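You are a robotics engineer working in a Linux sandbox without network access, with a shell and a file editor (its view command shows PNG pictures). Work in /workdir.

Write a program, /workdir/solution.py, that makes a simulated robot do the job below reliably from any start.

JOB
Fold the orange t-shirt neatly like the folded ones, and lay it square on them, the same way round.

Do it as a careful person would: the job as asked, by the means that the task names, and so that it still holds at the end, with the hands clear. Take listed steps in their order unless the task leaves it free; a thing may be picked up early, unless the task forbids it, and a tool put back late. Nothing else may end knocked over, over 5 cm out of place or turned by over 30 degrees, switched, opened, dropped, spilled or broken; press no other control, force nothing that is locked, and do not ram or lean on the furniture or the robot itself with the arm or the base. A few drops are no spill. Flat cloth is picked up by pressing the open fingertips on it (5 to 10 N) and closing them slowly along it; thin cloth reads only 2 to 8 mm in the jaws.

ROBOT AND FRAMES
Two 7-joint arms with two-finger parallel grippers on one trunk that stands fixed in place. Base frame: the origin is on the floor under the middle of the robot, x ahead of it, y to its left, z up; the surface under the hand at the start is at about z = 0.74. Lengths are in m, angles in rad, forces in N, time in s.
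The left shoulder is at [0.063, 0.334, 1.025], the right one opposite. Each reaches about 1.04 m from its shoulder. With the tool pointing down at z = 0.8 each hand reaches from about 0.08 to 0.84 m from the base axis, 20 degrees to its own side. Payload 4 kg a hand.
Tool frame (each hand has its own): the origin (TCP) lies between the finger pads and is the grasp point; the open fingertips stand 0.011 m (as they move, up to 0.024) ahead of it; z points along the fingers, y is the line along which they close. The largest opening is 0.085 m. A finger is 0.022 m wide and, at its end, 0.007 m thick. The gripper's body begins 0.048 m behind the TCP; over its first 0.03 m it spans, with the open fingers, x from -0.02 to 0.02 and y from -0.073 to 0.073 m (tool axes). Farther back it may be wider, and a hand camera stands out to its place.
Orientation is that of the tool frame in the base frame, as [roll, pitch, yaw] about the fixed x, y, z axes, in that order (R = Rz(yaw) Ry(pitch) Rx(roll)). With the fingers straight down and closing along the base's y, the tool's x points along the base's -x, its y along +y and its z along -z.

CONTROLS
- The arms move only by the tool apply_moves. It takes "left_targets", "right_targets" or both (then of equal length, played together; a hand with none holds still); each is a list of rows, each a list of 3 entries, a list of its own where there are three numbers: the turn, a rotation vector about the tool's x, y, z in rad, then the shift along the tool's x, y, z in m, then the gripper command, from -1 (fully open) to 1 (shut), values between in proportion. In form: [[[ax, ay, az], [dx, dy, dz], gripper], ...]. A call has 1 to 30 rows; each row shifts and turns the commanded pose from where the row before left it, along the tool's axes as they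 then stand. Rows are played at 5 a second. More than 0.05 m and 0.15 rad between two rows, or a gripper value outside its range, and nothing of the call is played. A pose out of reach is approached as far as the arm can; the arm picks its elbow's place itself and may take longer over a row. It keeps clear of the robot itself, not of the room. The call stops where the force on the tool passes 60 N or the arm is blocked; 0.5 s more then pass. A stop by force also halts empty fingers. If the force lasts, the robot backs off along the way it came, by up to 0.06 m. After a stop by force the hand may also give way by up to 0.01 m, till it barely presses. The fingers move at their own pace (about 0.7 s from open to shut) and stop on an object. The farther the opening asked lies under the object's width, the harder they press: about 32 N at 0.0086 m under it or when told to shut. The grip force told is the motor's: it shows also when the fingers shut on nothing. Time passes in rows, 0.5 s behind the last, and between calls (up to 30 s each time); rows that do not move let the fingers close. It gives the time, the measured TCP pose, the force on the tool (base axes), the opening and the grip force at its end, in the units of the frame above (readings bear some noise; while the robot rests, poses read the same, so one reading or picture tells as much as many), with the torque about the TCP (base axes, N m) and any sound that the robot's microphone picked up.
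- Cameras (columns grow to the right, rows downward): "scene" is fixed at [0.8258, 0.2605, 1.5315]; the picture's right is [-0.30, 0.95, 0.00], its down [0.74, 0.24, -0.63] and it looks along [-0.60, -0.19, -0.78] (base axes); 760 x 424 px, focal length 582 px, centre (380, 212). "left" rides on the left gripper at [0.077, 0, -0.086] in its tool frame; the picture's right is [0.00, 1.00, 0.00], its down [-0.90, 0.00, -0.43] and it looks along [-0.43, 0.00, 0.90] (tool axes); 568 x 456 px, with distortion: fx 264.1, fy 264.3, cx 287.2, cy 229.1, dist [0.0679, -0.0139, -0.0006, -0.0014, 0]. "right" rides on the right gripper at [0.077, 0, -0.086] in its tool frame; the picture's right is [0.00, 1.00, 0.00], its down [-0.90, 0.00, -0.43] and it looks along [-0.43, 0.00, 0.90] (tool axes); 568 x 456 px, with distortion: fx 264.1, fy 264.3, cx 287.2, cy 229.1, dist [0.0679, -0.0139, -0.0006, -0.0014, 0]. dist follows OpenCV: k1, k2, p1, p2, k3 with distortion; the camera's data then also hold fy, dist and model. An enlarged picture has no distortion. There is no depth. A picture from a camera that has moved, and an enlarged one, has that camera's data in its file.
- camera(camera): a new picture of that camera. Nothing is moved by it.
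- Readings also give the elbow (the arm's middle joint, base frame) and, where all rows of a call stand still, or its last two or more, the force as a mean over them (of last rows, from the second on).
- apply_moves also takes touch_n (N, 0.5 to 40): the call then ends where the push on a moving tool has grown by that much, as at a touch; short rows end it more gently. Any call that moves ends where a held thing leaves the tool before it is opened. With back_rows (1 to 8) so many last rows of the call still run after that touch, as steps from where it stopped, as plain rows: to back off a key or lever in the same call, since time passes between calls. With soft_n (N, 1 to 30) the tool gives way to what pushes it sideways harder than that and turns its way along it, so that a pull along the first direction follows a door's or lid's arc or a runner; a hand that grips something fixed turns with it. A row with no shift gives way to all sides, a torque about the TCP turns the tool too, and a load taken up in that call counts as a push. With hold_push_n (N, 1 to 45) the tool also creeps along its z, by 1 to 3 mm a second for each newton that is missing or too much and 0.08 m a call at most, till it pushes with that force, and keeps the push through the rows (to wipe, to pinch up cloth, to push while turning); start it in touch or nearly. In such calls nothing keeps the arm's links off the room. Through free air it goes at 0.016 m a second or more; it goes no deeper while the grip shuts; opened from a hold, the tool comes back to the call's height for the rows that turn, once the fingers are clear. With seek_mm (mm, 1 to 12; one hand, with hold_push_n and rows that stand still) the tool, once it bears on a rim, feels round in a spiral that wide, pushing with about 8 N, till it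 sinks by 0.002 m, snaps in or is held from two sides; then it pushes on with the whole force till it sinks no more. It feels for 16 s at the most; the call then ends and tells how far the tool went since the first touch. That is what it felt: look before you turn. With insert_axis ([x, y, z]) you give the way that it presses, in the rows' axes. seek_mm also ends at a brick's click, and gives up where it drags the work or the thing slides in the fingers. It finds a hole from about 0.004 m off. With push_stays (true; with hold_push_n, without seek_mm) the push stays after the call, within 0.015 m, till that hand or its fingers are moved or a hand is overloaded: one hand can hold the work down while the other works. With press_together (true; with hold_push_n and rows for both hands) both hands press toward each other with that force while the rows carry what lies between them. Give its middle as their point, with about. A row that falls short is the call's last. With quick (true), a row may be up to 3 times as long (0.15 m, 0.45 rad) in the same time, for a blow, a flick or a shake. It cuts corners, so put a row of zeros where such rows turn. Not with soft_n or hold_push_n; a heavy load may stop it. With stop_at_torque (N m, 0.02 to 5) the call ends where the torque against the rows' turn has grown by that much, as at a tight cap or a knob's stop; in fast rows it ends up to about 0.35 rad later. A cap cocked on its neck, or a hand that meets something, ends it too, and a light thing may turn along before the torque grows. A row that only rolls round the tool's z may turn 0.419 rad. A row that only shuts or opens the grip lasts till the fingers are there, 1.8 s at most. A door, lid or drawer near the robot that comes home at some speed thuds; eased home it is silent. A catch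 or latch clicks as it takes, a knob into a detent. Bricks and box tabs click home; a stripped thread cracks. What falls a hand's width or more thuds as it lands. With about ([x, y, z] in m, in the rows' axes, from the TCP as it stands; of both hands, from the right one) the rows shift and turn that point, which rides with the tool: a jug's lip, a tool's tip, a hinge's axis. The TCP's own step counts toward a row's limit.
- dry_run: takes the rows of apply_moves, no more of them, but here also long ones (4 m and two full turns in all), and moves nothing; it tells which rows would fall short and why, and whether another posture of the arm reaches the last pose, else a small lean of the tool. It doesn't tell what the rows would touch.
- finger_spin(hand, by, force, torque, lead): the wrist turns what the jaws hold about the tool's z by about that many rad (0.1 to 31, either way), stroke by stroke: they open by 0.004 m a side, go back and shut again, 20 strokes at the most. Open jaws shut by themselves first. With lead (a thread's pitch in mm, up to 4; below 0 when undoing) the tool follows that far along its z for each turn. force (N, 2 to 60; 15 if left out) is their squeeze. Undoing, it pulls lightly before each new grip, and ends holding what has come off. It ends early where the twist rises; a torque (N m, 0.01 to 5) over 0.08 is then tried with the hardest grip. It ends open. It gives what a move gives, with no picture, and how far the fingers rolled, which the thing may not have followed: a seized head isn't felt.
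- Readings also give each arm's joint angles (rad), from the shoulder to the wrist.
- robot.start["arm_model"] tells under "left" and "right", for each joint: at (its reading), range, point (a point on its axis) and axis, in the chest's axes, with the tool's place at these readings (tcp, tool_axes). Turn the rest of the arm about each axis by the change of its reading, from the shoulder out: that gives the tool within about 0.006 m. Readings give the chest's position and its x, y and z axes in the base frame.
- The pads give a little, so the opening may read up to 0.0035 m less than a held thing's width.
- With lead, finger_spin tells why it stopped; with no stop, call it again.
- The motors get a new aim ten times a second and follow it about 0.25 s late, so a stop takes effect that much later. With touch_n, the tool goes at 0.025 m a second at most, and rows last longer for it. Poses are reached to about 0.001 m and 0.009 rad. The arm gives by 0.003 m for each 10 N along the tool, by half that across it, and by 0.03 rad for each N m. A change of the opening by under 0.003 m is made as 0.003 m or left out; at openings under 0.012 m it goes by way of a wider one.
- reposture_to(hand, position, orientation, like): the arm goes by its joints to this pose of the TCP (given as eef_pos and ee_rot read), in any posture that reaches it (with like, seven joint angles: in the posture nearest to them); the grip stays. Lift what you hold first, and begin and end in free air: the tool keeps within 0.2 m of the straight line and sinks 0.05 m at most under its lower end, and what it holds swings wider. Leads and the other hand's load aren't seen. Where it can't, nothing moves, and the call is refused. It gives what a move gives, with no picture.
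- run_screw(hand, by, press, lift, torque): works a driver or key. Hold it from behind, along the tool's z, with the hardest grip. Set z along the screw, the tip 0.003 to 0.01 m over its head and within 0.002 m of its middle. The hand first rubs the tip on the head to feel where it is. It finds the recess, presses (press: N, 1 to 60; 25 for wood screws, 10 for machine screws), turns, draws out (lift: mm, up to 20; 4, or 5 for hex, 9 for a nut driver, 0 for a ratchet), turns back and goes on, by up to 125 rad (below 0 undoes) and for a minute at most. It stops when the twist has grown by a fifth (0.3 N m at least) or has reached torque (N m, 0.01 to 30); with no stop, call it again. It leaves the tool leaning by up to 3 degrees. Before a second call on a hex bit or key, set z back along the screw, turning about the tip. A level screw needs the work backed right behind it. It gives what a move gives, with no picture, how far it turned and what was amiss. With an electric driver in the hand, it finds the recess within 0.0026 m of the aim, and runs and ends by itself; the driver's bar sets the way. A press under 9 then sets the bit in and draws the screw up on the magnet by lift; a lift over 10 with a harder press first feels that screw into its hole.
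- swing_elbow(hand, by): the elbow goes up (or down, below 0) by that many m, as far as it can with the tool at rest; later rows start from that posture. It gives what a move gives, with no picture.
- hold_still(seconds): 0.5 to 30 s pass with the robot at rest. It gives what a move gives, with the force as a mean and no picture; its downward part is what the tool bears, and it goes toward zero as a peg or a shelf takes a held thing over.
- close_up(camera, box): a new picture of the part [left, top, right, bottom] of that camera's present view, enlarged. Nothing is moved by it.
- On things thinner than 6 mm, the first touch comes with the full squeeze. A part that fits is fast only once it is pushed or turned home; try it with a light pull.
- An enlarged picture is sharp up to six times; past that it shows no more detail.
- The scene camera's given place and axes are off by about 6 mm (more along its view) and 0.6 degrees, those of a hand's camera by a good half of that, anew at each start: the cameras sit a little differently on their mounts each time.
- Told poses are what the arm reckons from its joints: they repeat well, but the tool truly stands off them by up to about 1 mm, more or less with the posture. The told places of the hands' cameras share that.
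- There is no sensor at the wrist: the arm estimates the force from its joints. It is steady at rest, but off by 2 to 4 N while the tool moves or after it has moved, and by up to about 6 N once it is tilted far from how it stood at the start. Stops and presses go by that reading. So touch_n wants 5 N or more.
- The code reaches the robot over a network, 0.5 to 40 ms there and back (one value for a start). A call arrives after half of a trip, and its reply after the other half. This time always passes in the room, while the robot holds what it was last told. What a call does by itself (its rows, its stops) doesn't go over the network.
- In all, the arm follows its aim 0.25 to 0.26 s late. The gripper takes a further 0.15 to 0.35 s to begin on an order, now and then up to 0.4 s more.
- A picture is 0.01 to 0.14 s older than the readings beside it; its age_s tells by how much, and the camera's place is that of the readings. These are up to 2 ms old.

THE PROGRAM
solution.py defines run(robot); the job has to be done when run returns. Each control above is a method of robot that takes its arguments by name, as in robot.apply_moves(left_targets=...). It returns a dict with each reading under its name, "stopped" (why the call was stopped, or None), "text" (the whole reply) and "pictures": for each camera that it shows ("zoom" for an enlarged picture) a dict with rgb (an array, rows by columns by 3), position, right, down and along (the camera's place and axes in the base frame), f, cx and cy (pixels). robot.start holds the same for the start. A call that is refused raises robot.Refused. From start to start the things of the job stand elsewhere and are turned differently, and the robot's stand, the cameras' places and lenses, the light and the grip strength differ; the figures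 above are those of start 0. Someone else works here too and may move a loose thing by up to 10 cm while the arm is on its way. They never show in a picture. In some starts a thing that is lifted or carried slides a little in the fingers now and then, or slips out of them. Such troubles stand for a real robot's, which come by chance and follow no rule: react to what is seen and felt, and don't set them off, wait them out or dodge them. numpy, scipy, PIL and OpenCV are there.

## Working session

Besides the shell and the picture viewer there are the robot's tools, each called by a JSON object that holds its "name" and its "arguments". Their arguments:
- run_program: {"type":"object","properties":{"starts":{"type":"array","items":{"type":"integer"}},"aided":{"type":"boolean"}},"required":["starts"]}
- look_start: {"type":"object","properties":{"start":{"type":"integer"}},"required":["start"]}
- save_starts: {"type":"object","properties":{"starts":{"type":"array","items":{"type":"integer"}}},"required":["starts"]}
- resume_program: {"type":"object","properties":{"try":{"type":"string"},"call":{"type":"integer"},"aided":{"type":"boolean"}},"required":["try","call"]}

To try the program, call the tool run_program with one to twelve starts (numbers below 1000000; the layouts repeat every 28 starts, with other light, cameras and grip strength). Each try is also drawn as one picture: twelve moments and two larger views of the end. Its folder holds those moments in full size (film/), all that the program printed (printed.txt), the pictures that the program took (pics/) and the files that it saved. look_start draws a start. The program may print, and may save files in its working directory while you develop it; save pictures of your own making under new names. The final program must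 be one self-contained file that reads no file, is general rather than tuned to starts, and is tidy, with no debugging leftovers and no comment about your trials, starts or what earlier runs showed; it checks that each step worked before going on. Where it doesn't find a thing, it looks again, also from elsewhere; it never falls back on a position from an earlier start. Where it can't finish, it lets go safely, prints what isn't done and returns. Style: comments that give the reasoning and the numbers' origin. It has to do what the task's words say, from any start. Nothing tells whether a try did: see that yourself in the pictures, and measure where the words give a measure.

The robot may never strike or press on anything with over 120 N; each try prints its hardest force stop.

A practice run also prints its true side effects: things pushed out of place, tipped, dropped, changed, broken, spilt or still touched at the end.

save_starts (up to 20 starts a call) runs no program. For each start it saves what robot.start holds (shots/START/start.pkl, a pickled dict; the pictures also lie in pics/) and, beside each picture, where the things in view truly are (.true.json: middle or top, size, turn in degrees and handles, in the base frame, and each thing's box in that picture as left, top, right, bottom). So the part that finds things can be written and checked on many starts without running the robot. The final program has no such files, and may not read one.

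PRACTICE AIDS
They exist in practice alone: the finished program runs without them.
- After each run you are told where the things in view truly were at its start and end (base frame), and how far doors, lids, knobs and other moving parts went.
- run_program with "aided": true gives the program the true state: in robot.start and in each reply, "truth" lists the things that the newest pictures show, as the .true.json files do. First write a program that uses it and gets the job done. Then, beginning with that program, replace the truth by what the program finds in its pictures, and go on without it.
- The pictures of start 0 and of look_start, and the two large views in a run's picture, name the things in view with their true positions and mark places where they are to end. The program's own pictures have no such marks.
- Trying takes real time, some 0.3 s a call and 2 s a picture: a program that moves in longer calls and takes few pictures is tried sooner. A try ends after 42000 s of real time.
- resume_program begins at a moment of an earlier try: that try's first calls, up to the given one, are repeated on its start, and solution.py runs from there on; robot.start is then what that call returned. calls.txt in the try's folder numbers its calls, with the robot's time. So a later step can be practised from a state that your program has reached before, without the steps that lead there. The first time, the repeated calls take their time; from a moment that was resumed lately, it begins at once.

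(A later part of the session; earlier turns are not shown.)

View /workdir/v/starts0.jpg

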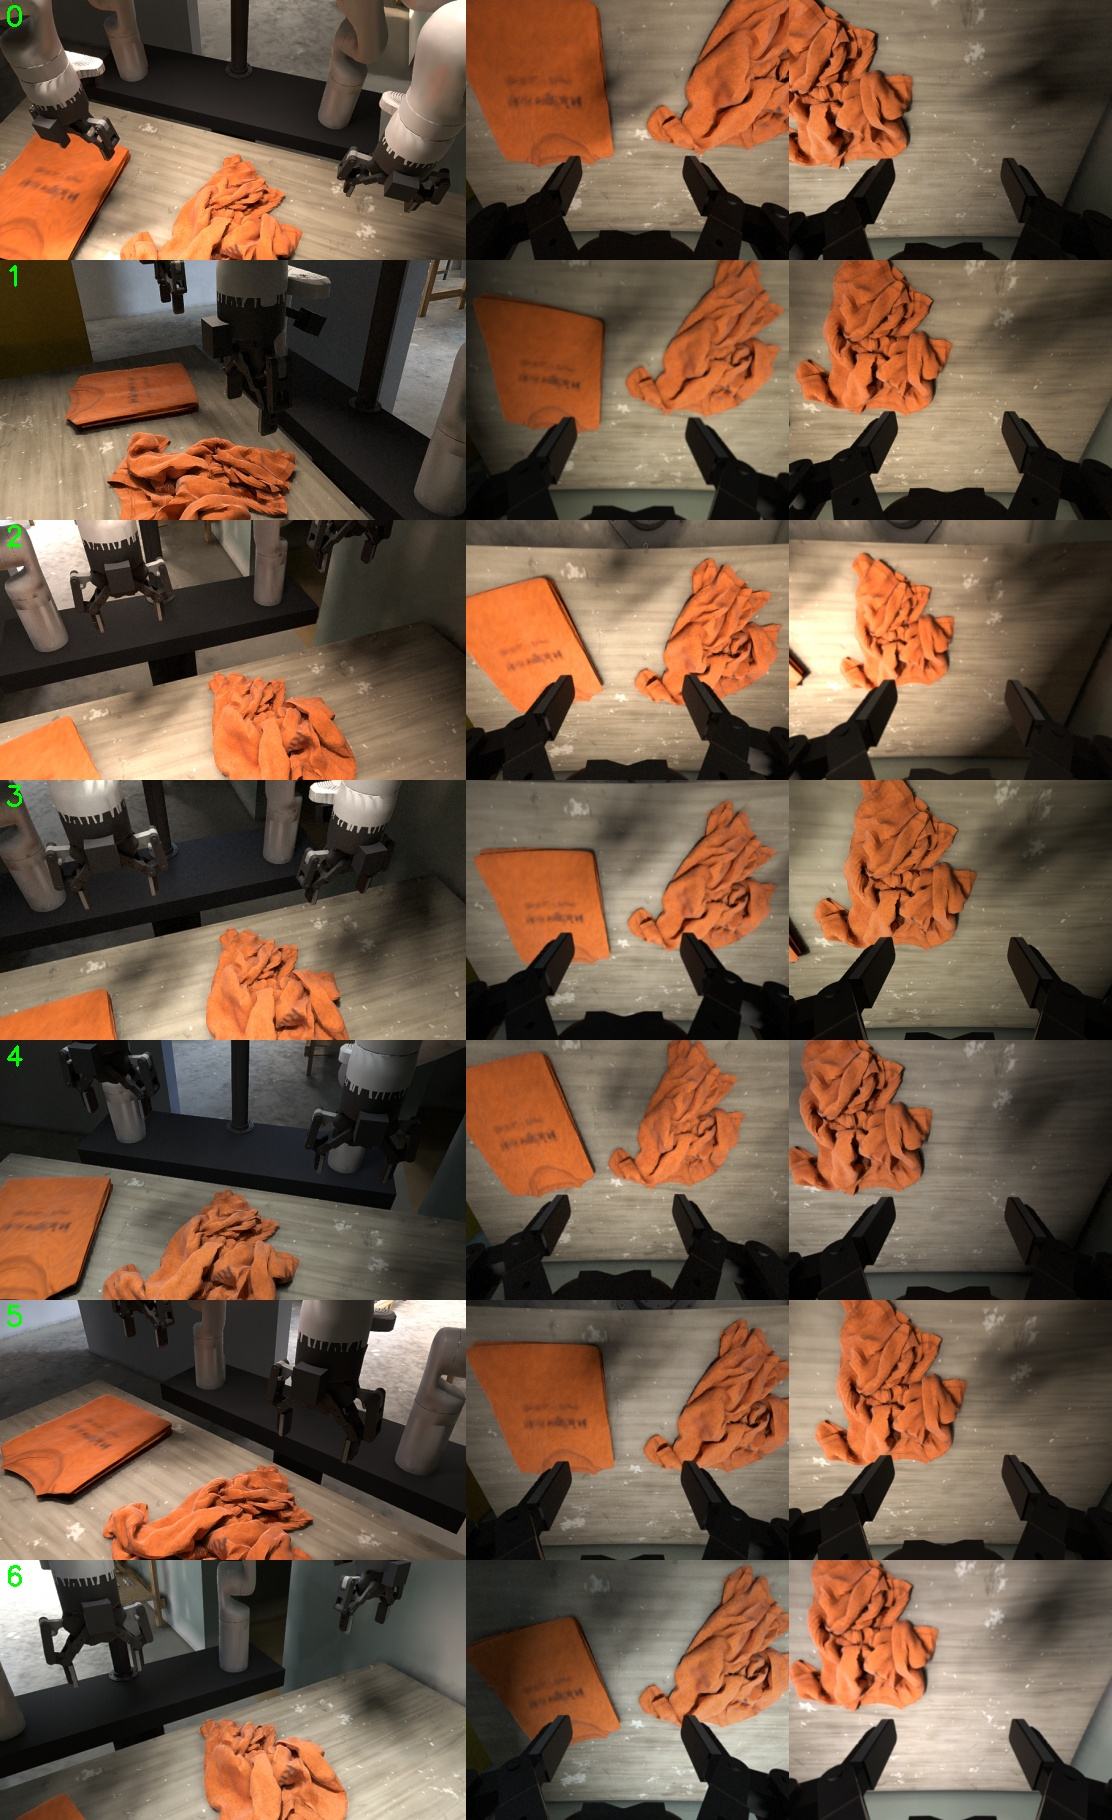

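View /workdir/v/starts1.jpg

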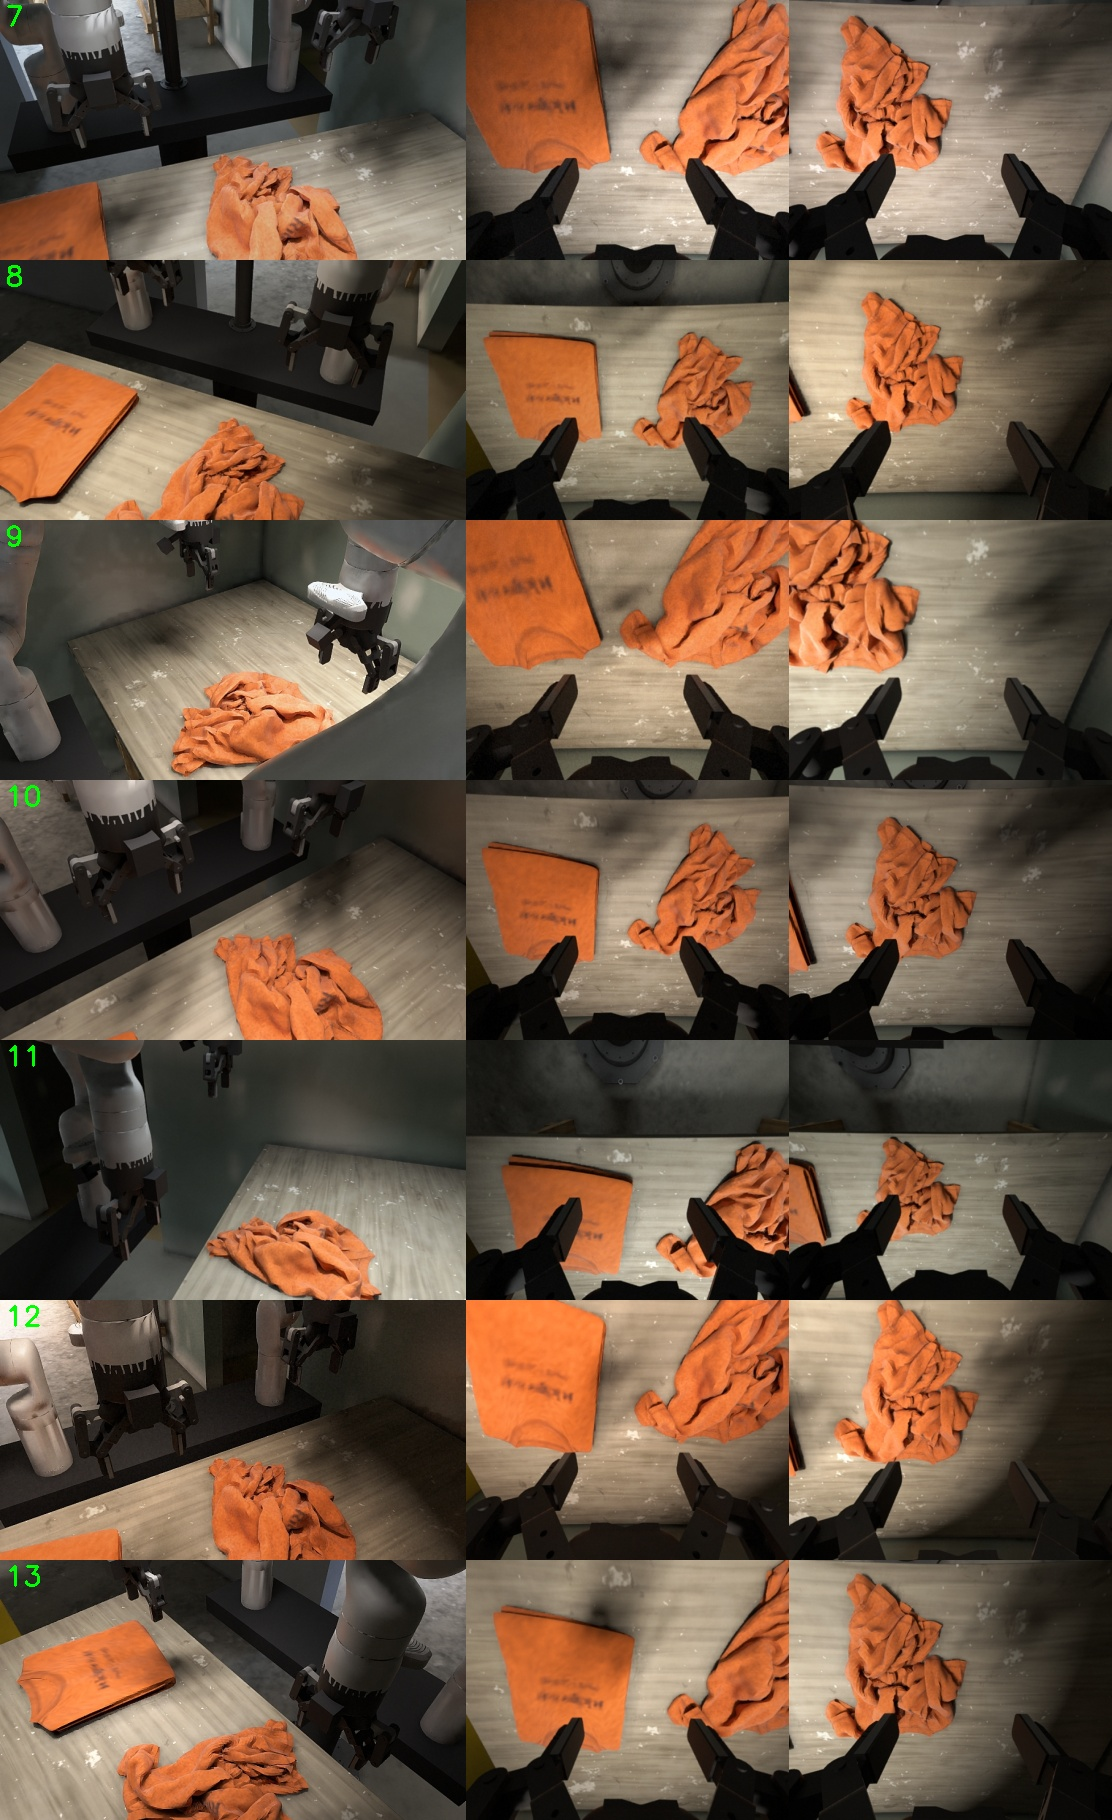

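View /workdir/v/starts2.jpg

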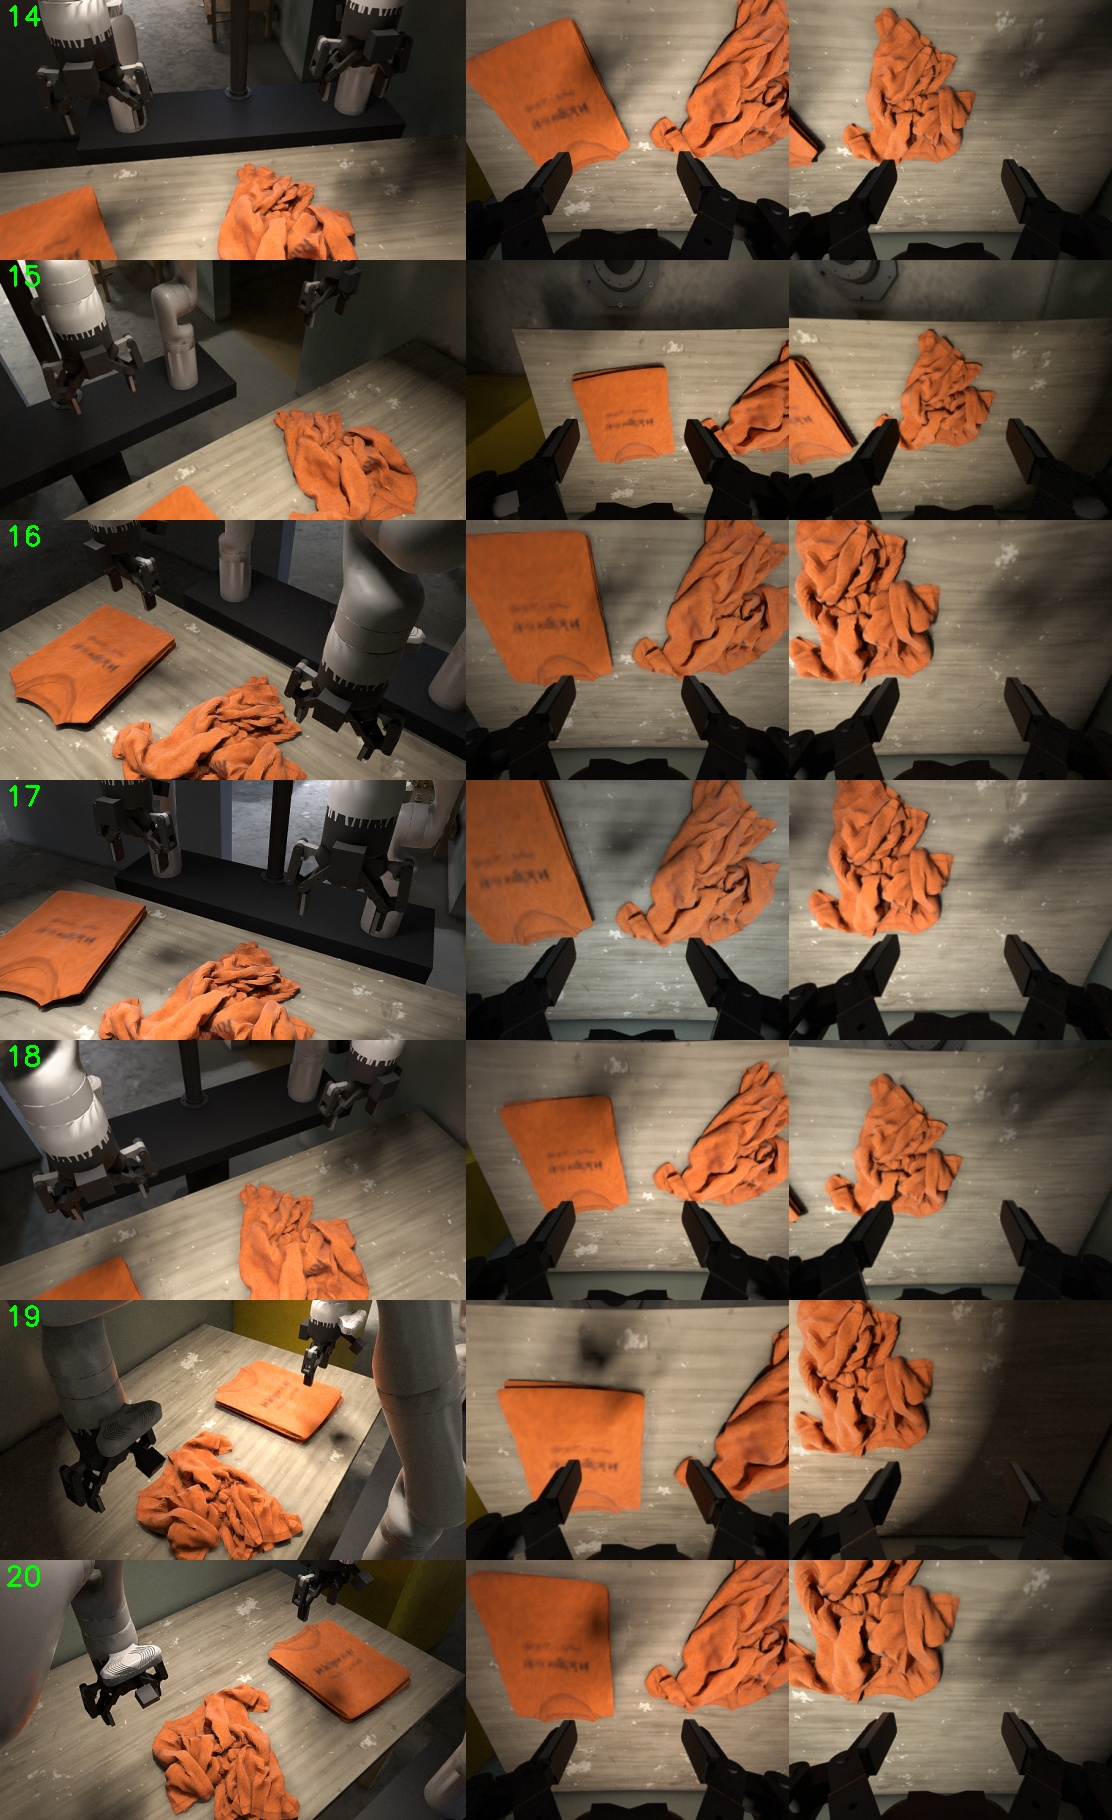

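View /workdir/v/starts3.jpg

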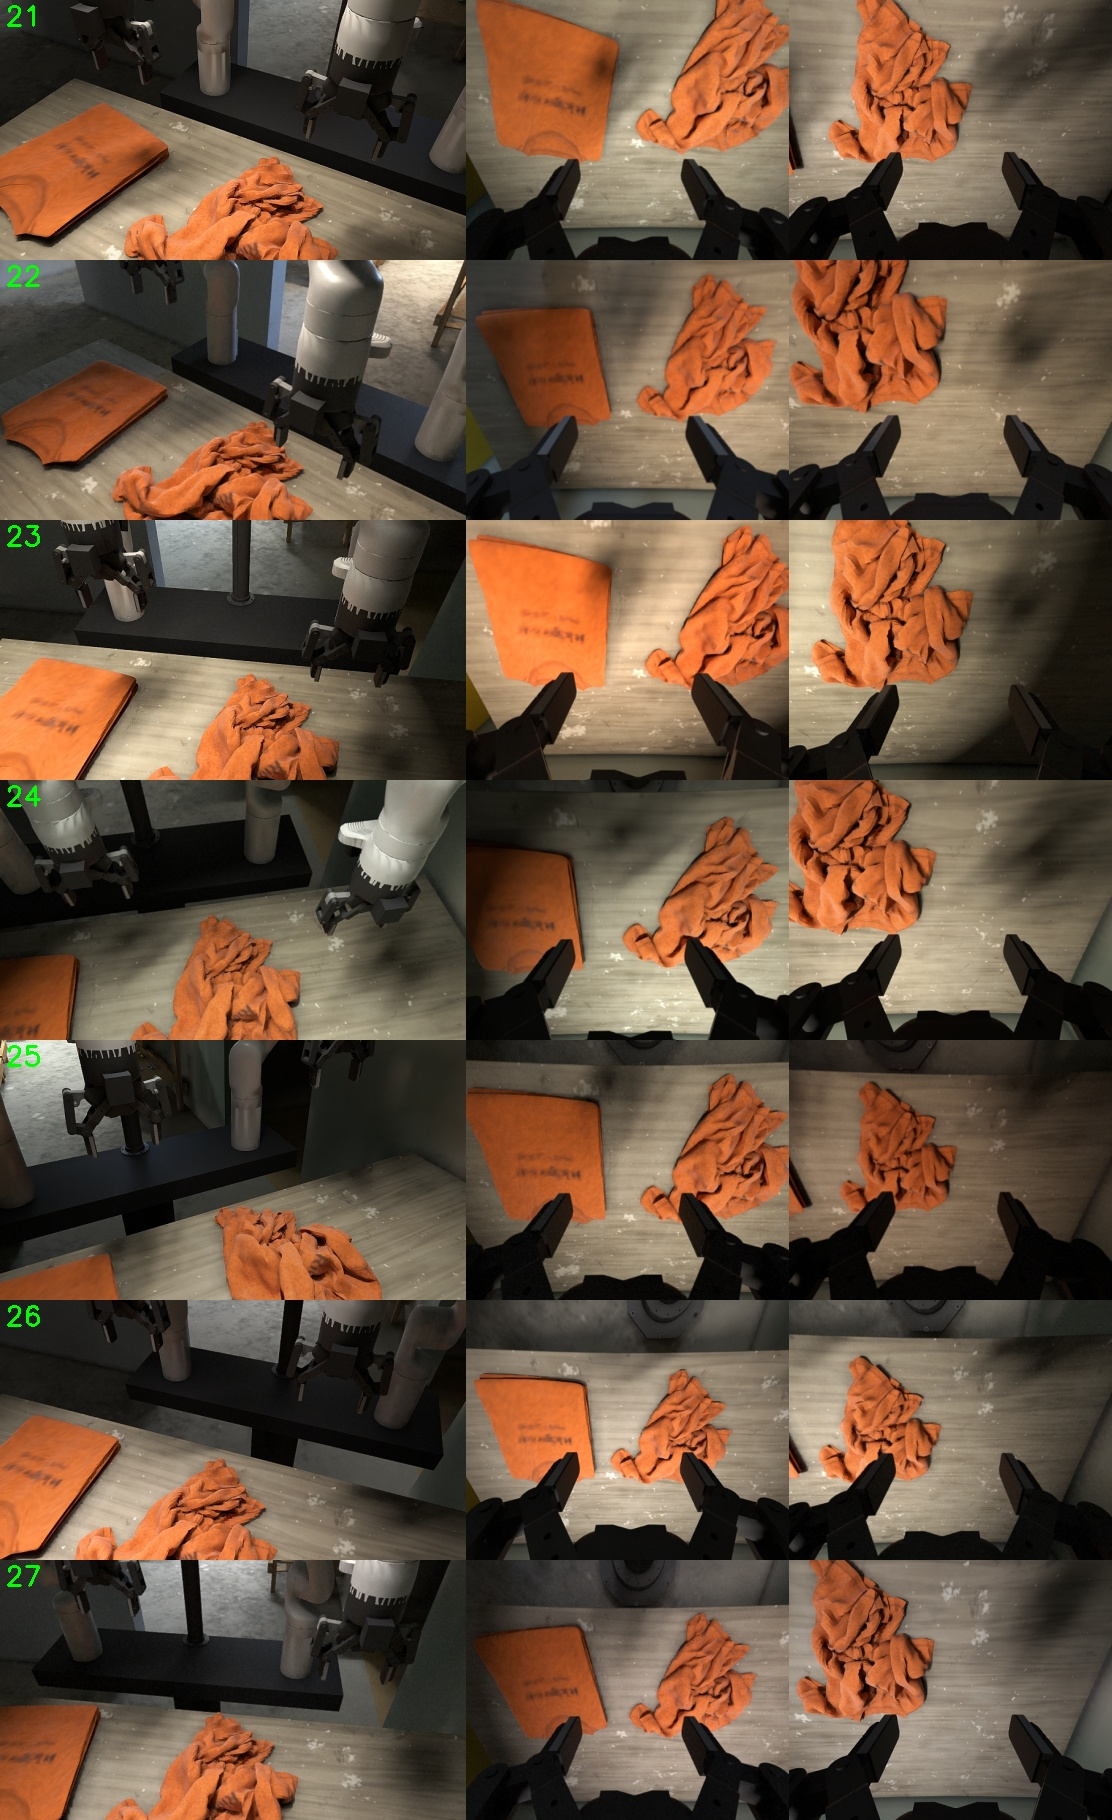

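```bash
mkdir -p /workdir/dev; cd /workdir; cat > dev/base.py <<'E'
import time, pickle, json
import numpy as np
import cv2
from scipy.spatial.transform import Rotation as Rot, Slerp

HANDS = ("left", "right")
OPEN, SHUT = -1.0, 1.0
DOWN = np.diag([-1.0, 1.0, -1.0])

def rz(a): return Rot.from_rotvec([0, 0, a]).as_matrix()
def ry(a): return Rot.from_rotvec([0, a, 0]).as_matrix()
def rx(a): return Rot.from_rotvec([a, 0, 0]).as_matrix()
def grip_for(width): return float(np.clip(1 - 2 * width / 0.085, -1, 1))
D = np.radians

class Arms:
    def __init__(self, robot):
        self.robot = robot
        self.last = robot.start
        self.grip = {h: (OPEN if robot.start[h + "_gripper_width"] > 0.02 else SHUT) for h in HANDS}
        self.t0 = time.time()
        self.n = 0
    def pos(self, h): return np.array(self.last[h + "_eef_pos"], float)
    def rot(self, h): return Rot.from_euler("xyz", self.last[h + "_ee_rot"]).as_matrix()
    def width(self, h): return self.last[h + "_gripper_width"]
    def force(self, h): return np.array(self.last[h + "_ft_force"], float)
    def rows(self, h, poses):
        p, R = self.pos(h), self.rot(h)
        out = []
        for q, S, g in poses:
            out.append([Rot.from_matrix(R.T @ S).as_rotvec().tolist(), (R.T @ (q - p)).tolist(), float(g)])
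            p, R = q, S
        return out
    def play(self, tracks, **kw):
        n = len(next(iter(tracks.values())))
        for i in range(0, n, 30):
            args = {h + "_targets": self.rows(h, t[i:i + 30]) for h, t in tracks.items()}
            self.last = self.robot.apply_moves(**args, **kw)
            for h, t in tracks.items(): self.grip[h] = t[i:i + 30][-1][2]
            self.log('move')
            if self.last["stopped"]: break
        return self.last
    def log(self, what):
        r = self.last
        self.n += 1
        print(f"[{time.time()-self.t0:6.0f}s] t={r['time']} {what} stop={r['stopped']}", *[f"{h[0]} {r[h+'_eef_pos']} w={r[h+'_gripper_width']} F={r[h+'_ft_force']}" for h in HANDS], flush=True)
        for t in r.get('truth', []) or []:
            if isinstance(t, dict) and t['name'] == 'orange t-shirt': print('      ', {k: v for k, v in t.items() if k not in ('box','name')})
    def path(self, ways, step=0.045, turn=0.135):
        """ways: list of dict hand -> (p, R, g); optional key 'step', 'n'."""
        hands = [h for h in HANDS if any(h in w for w in ways)]
        cur = {h: (self.pos(h), self.rot(h), self.grip[h]) for h in hands}
        tr = {h: [] for h in hands}
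        for w in ways:
            nxt = {}
            n = w.get('n', 1)
            for h in hands:
                p, R, g = (list(w.get(h, ())) + [None] * 3)[:3]
                nxt[h] = (cur[h][0] if p is None else np.array(p, float), cur[h][1] if R is None else R, cur[h][2] if g is None else g)
                n = max(n, int(np.ceil(np.linalg.norm(nxt[h][0] - cur[h][0]) / w.get('step', step))),
                        int(np.ceil(Rot.from_matrix(cur[h][1].T @ nxt[h][1]).magnitude() / turn)))
            for h in hands:
                v = Rot.from_matrix(cur[h][1].T @ nxt[h][1]).as_rotvec()
                for k in range(1, n + 1):
                    s = k / n
                    tr[h].append((cur[h][0] + s * (nxt[h][0] - cur[h][0]), cur[h][1] @ Rot.from_rotvec(s * v).as_matrix(), cur[h][2] + s * (nxt[h][2] - cur[h][2])))
            cur = nxt
        return tr
    def go(self, *ways, step=0.045, turn=0.135, **kw):
        return self.play(self.path(ways, step, turn), **kw)

def dump(name, obj):
    pickle.dump(obj, open(name + '.pkl', 'wb'))
E
cat > dev/e1.py <<'E'
def run(robot):
    A = Arms(robot)
    print(robot.start.get('truth'))
    flat = ry(D(-25.5)) @ DOWN   # camera straight down
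    r = A.go(dict(left=([0.55, 0.42, 1.25], flat), right=([0.55, -0.25, 1.25], flat)))
    print(r['text']); print(list(r.keys()), list(r['pictures'].keys()))
    r = A.go(dict(left=([0.66, 0.14, 0.95], flat), right=([0.6, -0.3, 1.0], flat)))
    print(r['text'])
    t=time.time(); r = robot.close_up(camera='left', box=[190, 150, 380, 300]); print(time.time()-t, r['text'])
    t=time.time(); r = robot.camera(camera='left'); print(time.time()-t, r['text'])
    t=time.time(); r = robot.hold_still(seconds=2); print(time.time()-t, r['text'])
    r = A.go(dict(left=([0.74, 0.14, 0.85], flat)))
    r = A.go(dict(left=([0.74, 0.14, 0.85], DOWN)))
E
cat dev/base.py dev/e1.py > solution.py
```

```text
(no output)
```

{"name": "run_program", "arguments": {"starts": [0], "aided": true}}

```text
start 0: the program ran to its end; ended at 13 s after 7 calls; force stops 0; side effects: none; picture: runs/004_start0/film.png
truly, at the start (base frame, m): orange t-shirt middle [0.511, 0.134, 0.764], its own corners (two of the hem, then the upper outer ends) [[0.356, 0.224, 0.742], [0.297, 0.131, 0.755], [0.569, -0.054, 0.741], [0.439, 0.22, 0.775]], the middle of its top edge [0.665, 0.137, 0.742], 27% lying open; folded orange t-shirt middle [0.544, -0.301, 0.769], turned -88.0 degrees; folded orange t-shirt middle [0.55, -0.307, 0.749], turned -91.0 degrees
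truly, at the end (base frame, m): orange t-shirt middle [0.511, 0.134, 0.764], its own corners (two of the hem, then the upper outer ends) [[0.356, 0.224, 0.742], [0.297, 0.131, 0.755], [0.569, -0.054, 0.741], [0.439, 0.22, 0.775]], the middle of its top edge [0.665, 0.137, 0.742], 27% lying open; folded orange t-shirt middle [0.544, -0.301, 0.769], turned -88.0 degrees; folded orange t-shirt middle [0.55, -0.307, 0.749], turned -91.0 degrees
eft_finger_force: 0.1
left_joint angles: [0.976, 0.761, 1.072, 1.518, -0.792, 0.834, -2.909]
left_elbow: [0.232, 0.091, 1.3259]
right_eef_pos: [0.6004, -0.3004, 1.0009]
right_ee_rot: [3.14, 0.449, 3.14]
right_ft_force: [-0.2, -0.6, 1.2]
right_wrist_torque: [-0.02, 0.27, -0.03]
right_gripper_width: 0.0852
right_finger_force: 0.0
right_joint angles: [-0.29, 0.354, -0.483, 1.728, 0.353, 0.674, 2.78]
right_elbow: [0.1959, -0.3769, 1.42]
left joints allow a turn about the tool's z of: [6.283, -0.349]
right joints allow a turn about the tool's z of: [6.283, -0.873]
chest position: [-0.0, 0.0001, 1.0247]
chest axes: [[1.0, 0.0, 0.0], [0.0, 1.0, 0.0], [0.0, 0.0, 1.0]]
1.5214378833770752 3.01 times; it has an f, cx and cy of its own
0.8107564449310303 taken
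5.170156240463257 time: 8.6
left_eef_pos: [0.6621, 0.1406, 0.9519]
left_ee_rot: [-3.139, 0.45, -3.136]
left_ft_force: [1.0, -2.6, -0.8]
left_mean force: [0.97, -2.5, -0.77]
left_wrist_torque: [0.34, 0.05, 0.03]
left_gripper_width: 0.0852
left_finger_force: 0.0
left_joint angles: [0.976, 0.759, 1.072, 1.518, -0.792, 0.834, -2.909]
left_elbow: [0.232, 0.091, 1.3259]
right_eef_pos: [0.6005, -0.3003, 1.0008]
right_ee_rot: [3.14, 0.449, 3.14]
right_ft_force: [-0.1, -0.7, 1.1]
right_mean force: [-0.08, -0.72, 1.14]
right_wrist_torque: [0.0, 0.28, -0.03]
right_gripper_width: 0.0852
right_finger_force: 0.1
right_joint angles: [-0.29, 0.354, -0.483, 1.728, 0.353, 0.674, 2.779]
right_elbow: [0.1959, -0.3769, 1.42]
chest position: [-0.0, 0.0001, 1.0247]
chest axes: [[1.0, 0.0, 0.0], [0.0, 1.0, 0.0], [0.0, 0.0, 1.0]]
[    26s] t=10.5 move stop=None l [0.7395, 0.1387, 0.8496] w=0.0852 F=[0.7, -0.2, -1.0] r [0.6008, -0.3001, 1.0011] w=0.0852 F=[0.6, -0.8, 0.1]
       {'centre': [0.511, 0.134, 0.764], 'corners': [[0.683, 0.21, 0.743], [0.442, 0.31, 0.742], [0.287, 0.091, 0.746], [0.616, -0.07, 0.743]], 'top_z': 0.823, 'own_corners': [[0.356, 0.224, 0.742], [0.297, 0.131, 0.755], [0.569, -0.054, 0.741], [0.439, 0.22, 0.775]], 'lies_open': 0.27, 'neck': [0.665, 0.137, 0.742]}
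[    32s] t=12.7 move stop=None l [0.7392, 0.138, 0.8501] w=0.0852 F=[-0.1, -0.1, 0.3] r [0.6008, -0.3001, 1.001] w=0.0852 F=[0.5, -0.8, 0.2]
       {'centre': [0.511, 0.134, 0.764], 'corners': [[0.683, 0.21, 0.743], [0.442, 0.31, 0.742], [0.287, 0.091, 0.746], [0.616, -0.07, 0.743]], 'top_z': 0.823, 'own_corners': [[0.356, 0.224, 0.742], [0.297, 0.131, 0.755], [0.569, -0.054, 0.741], [0.439, 0.22, 0.775]], 'lies_open': 0.27, 'neck': [0.665, 0.137, 0.742]}
```

```bash
cd /workdir; ls -R runs/004_start0; cat runs/004_start0/calls.txt; head -c 3500 runs/004_start0/printed.txt
```

```text
runs/004_start0:
calls.txt
film
film.png
pics
printed.txt
solution.py

runs/004_start0/film:
00_0s.png
01_0s.png
02_6s.png
03_6s.png
04_6s.png
05_6s.png
06_13s.png
07_13s.png
08_13s.png
09_13s.png
10_13s.png
11_13s.png

runs/004_start0/pics:
000_left.json
000_left.png
000_right.json
000_right.png
000_scene.json
000_scene.png
004_zoom.json
004_zoom.png
005_left.json
005_left.png
1 2.7 s apply_moves
2 6.0 s apply_moves
3 6.0 s close_up
4 6.1 s camera
5 8.6 s hold_still
6 10.5 s apply_moves
7 12.7 s apply_moves
[{'name': 'orange t-shirt', 'centre': [0.511, 0.134, 0.764], 'corners': [[0.683, 0.21, 0.743], [0.442, 0.31, 0.742], [0.287, 0.091, 0.746], [0.616, -0.07, 0.743]], 'top_z': 0.823, 'own_corners': [[0.356, 0.224, 0.742], [0.297, 0.131, 0.755], [0.569, -0.054, 0.741], [0.439, 0.22, 0.775]], 'lies_open': 0.27, 'neck': [0.665, 0.137, 0.742]}, {'name': 'folded orange t-shirt', 'centre': [0.544, -0.301, 0.769], 'size': [0.286, 0.372, 0.02], 'yaw': -88.0, 'tilt': 0, 'foot_top_z': [0.76, 0.779]}, {'name': 'folded orange t-shirt', 'centre': [0.55, -0.307, 0.749], 'size': [0.286, 0.372, 0.02], 'yaw': -91.0, 'tilt': 0, 'foot_top_z': [0.736, 0.762]}]
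[     6s] t=2.7 move stop=None l [0.5497, 0.4199, 1.2497] w=0.0852 F=[-0.1, -0.6, -0.5] r [0.5507, -0.2494, 1.2492] w=0.0852 F=[-0.3, -0.3, 0.5]
       {'centre': [0.511, 0.134, 0.764], 'corners': [[0.683, 0.21, 0.743], [0.442, 0.31, 0.742], [0.287, 0.091, 0.746], [0.616, -0.07, 0.743]], 'top_z': 0.823, 'own_corners': [[0.356, 0.224, 0.742], [0.297, 0.131, 0.755], [0.569, -0.054, 0.741], [0.439, 0.22, 0.775]], 'lies_open': 0.27, 'neck': [0.665, 0.137, 0.742]}
time: 2.7
left_eef_pos: [0.5497, 0.4199, 1.2497]
left_ee_rot: [3.14, 0.441, 3.136]
left_ft_force: [-0.1, -0.6, -0.5]
left_wrist_torque: [0.09, -0.07, -0.1]
left_gripper_width: 0.0852
left_finger_force: 0.1
left_joint angles: [0.628, 0.265, 1.278, 1.15, -0.494, 1.518, -2.618]
left_elbow: [0.16, 0.2701, 1.4291]
right_eef_pos: [0.5507, -0.2494, 1.2492]
right_ee_rot: [3.142, 0.44, 3.14]
right_ft_force: [-0.3, -0.3, 0.5]
right_wrist_torque: [-0.09, 0.14, -0.04]
right_gripper_width: 0.0852
right_finger_force: 0.1
right_joint angles: [-0.202, 0.197, -0.571, 1.112, 0.251, 1.445, 2.824]
right_elbow: [0.1361, -0.3521, 1.4381]
left joints allow a turn about the tool's z of: [5.934, -0.698]
right joints allow a turn about the tool's z of: [5.934, -0.175]
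chest position: [-0.0, 0.0001, 1.0247]
chest axes: [[1.0, 0.0, 0.0], [0.0, 1.0, 0.0], [0.0, 0.0, 1.0]]
['stopped', 'text', 'time', 'left_eef_pos', 'left_ee_rot', 'left_ft_force', 'left_wrist_torque', 'left_gripper_width', 'left_finger_force', 'left_joint angles', 'left_elbow', 'right_eef_pos', 'right_ee_rot', 'right_ft_force', 'right_wrist_torque', 'right_gripper_width', 'right_finger_force', 'right_joint angles', 'right_elbow', "left joints allow a turn about the tool's z of", "right joints allow a turn about the tool's z of", 'chest position', 'chest axes', 'truth', 'pictures'] []
[    14s] t=6.0 move stop=None l [0.6621, 0.1406, 0.9519] w=0.0852 F=[0.9, -2.4, -0.6] r [0.6004, -0.3004, 1.0009] w=0.0852 F=[-0.2, -0.6, 1.2]
       {'centre': [0.511, 0.134, 0.764], 'corners': [[0.683, 0.21, 0.743], [0.442, 0.31, 0.742], [0.287, 0.091, 0.746], [0.616, -0.07, 0.743]], 'top_z': 0.823, 'own_corners': [[0.356, 0.224, 0.742], [0.297, 0.131, 0.755], [0.569, -0.054, 0.741], [0.439, 0.22, 0.775]], 'lies_open': 0.27, 'neck': [0.665, 0.137, 0.742]}
time: 6.0
left_eef_pos: [0.6621, 0.1406, 0.9519]
left_ee_rot: [-3.139, 0.45, -3.136]
left_ft_force: [0.9, -2.4, -0.6]
left_wrist_torque: [0.33, 0.08, 0.01]
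left_gripper_width: 0.0852
left_finger_force: 0.1
left_joint angles: [0.976, 0.761, 1.072, 1.518, -0.792, 0.834, -2.909]
left_elbow: [0.232, 0.091, 1.3259]
right_eef_pos: [0.6004, -0.3004, 1.0009]
right_ee_rot: [3.14, 0.449, 3.14]
right_ft_force: [-0.2, -0.6, 1.2]
right_wrist_torque: [-0.02, 0.27, -0.03]
right_gripper_width: 0.0852
right_finger_force: 0.0
right_joint angles: [-0.29, 0.354, -0.483, 1.728, 0.353, 0.674, 2.78]
```

View /workdir/runs/004_start0/film.png

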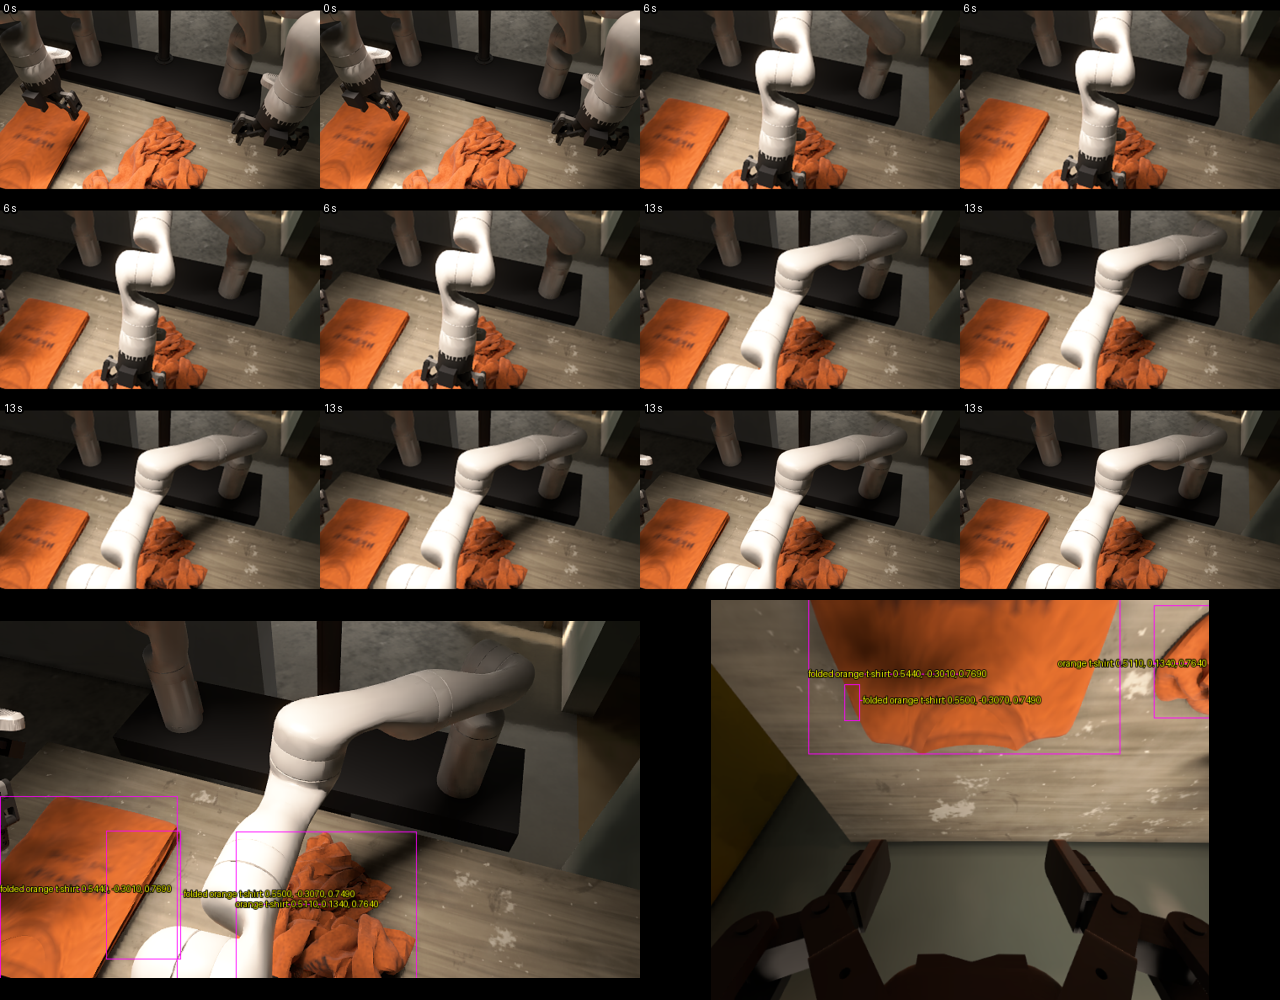

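```bash
cd /workdir; cat >> dev/base.py <<'E'

def project(pic, P):
    P = np.asarray(P, float) - np.asarray(pic["position"])
    z = P @ np.asarray(pic["along"])
    zz = np.maximum(z, 1e-3)
    x, y = P @ np.asarray(pic["right"]) / zz, P @ np.asarray(pic["down"]) / zz
    r2 = x * x + y * y
    ok = (z > 0.02) & (r2 < 2.6)
    if pic.get("dist") is not None:
        k1, k2, p1, p2, k3 = pic["dist"]
        r2 = np.minimum(r2, 2.6)
        k = 1 + r2 * (k1 + r2 * (k2 + r2 * k3))
        x, y = x * k + 2 * p1 * x * y + p2 * (r2 + 2 * x * x), y * k + p1 * (r2 + 2 * y * y) + 2 * p2 * x * y
    u, v = pic["f"] * x + pic["cx"], pic.get("fy", pic["f"]) * y + pic["cy"]
    return np.where(ok, u, -1e4), np.where(ok, v, -1e4)

def ortho(pic, box, z=0.742, res=0.002, img=None):
    xs = np.arange(box[0], box[1], res); ys = np.arange(box[2], box[3], res)
    X, Y = np.meshgrid(xs, ys, indexing="ij")
    u, v = project(pic, np.stack([X, Y, np.full_like(X, z)], -1))
    return cv2.remap(pic["rgb"] if img is None else img, (u - 0.5).astype(np.float32), (v - 0.5).astype(np.float32), cv2.INTER_LINEAR)
E
cat > dev/vw.py <<'E'
import sys, json, glob, os
sys.path.insert(0, '/workdir/dev')
from base import *
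def load(f):
    p = json.load(open(f[:-4] + '.json')); p['rgb'] = cv2.imread(f)[:, :, ::-1].copy(); return p
def grid(im, box, res, step=0.1):
    im = im.copy()
    for x in np.arange(np.ceil(box[0]/step)*step, box[1], step):
        r = int(round((x-box[0])/res)); ov=im.copy(); cv2.line(ov,(0,r),(im.shape[1],r),(0,255,255),1); im=cv2.addWeighted(ov,0.3,im,0.7,0); cv2.putText(im,f'{x:.2f}',(2,r-2),0,0.35,(0,255,255),1)
    for y in np.arange(np.ceil(box[2]/step)*step, box[3], step):
        c = int(round((y-box[2])/res)); ov=im.copy(); cv2.line(ov,(c,0),(c,im.shape[0]),(0,255,255),1); im=cv2.addWeighted(ov,0.3,im,0.7,0); cv2.putText(im,f'{y:.2f}',(c+2,10),0,0.35,(0,255,255),1)
    return im
def tile(ims, cols, h=None):
    if h: ims=[cv2.resize(i,(int(i.shape[1]*h/i.shape[0]),h),interpolation=cv2.INTER_AREA) for i in ims]
    rows=[]
    for k in range(0,len(ims),cols):
        H=max(i.shape[0] for i in ims[k:k+cols])
        rows.append(np.hstack([np.pad(i,((0,H-i.shape[0]),(0,2),(0,0))) for i in ims[k:k+cols]]))
    W=max(r.shape[1] for r in rows)
    return np.vstack([np.pad(r,((0,2),(0,W-r.shape[1]),(0,0))) for r in rows])
def save(name, im): cv2.imwrite('/workdir/v/'+name, im[:, :, ::-1])
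def label(im,t):
    im=np.ascontiguousarray(im); cv2.putText(im,t,(4,im.shape[0]-6),0,0.55,(0,255,0),2); return im
if __name__ == '__main__':
    run = sorted(glob.glob('/workdir/runs/'+sys.argv[1]+'*'))[-1]
    fs = sorted(glob.glob(run+'/pics/*.png'))
    first = int(sys.argv[2]) if len(sys.argv)>2 else 1
    fs = [f for f in fs if int(os.path.basename(f)[:3])>=first]
    cols = int(sys.argv[3]) if len(sys.argv)>3 else 3
    h = int(sys.argv[4]) if len(sys.argv)>4 else 330
    save('p.jpg', tile([label(load(f)['rgb'], os.path.basename(f)[:-4]) for f in fs], cols, h))
E
cat > dev/e1.py <<'E'
def run(robot):
    A = Arms(robot)
    flat = ry(D(25.5)) @ DOWN   # camera straight down
    r = A.go(dict(left=([0.5, 0.42, 1.25], ry(D(10))@DOWN), right=([0.5, -0.25, 1.25], ry(D(10))@DOWN)))
    robot.camera(camera='left'); robot.camera(camera='right')
    r = A.go(dict(left=([0.58, 0.14, 0.98], flat), right=([0.58, -0.3, 1.0], flat)))
    robot.camera(camera='left'); robot.camera(camera='right')
    robot.close_up(camera='left', box=[150, 100, 430, 330])
    r = A.go(dict(left=([0.70, 0.14, 0.87], ry(D(10))@DOWN)))
    robot.camera(camera='left')
    robot.close_up(camera='left', box=[150, 70, 430, 300])
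E
cat dev/base.py dev/e1.py > solution.py
```

```text
(no output)
```

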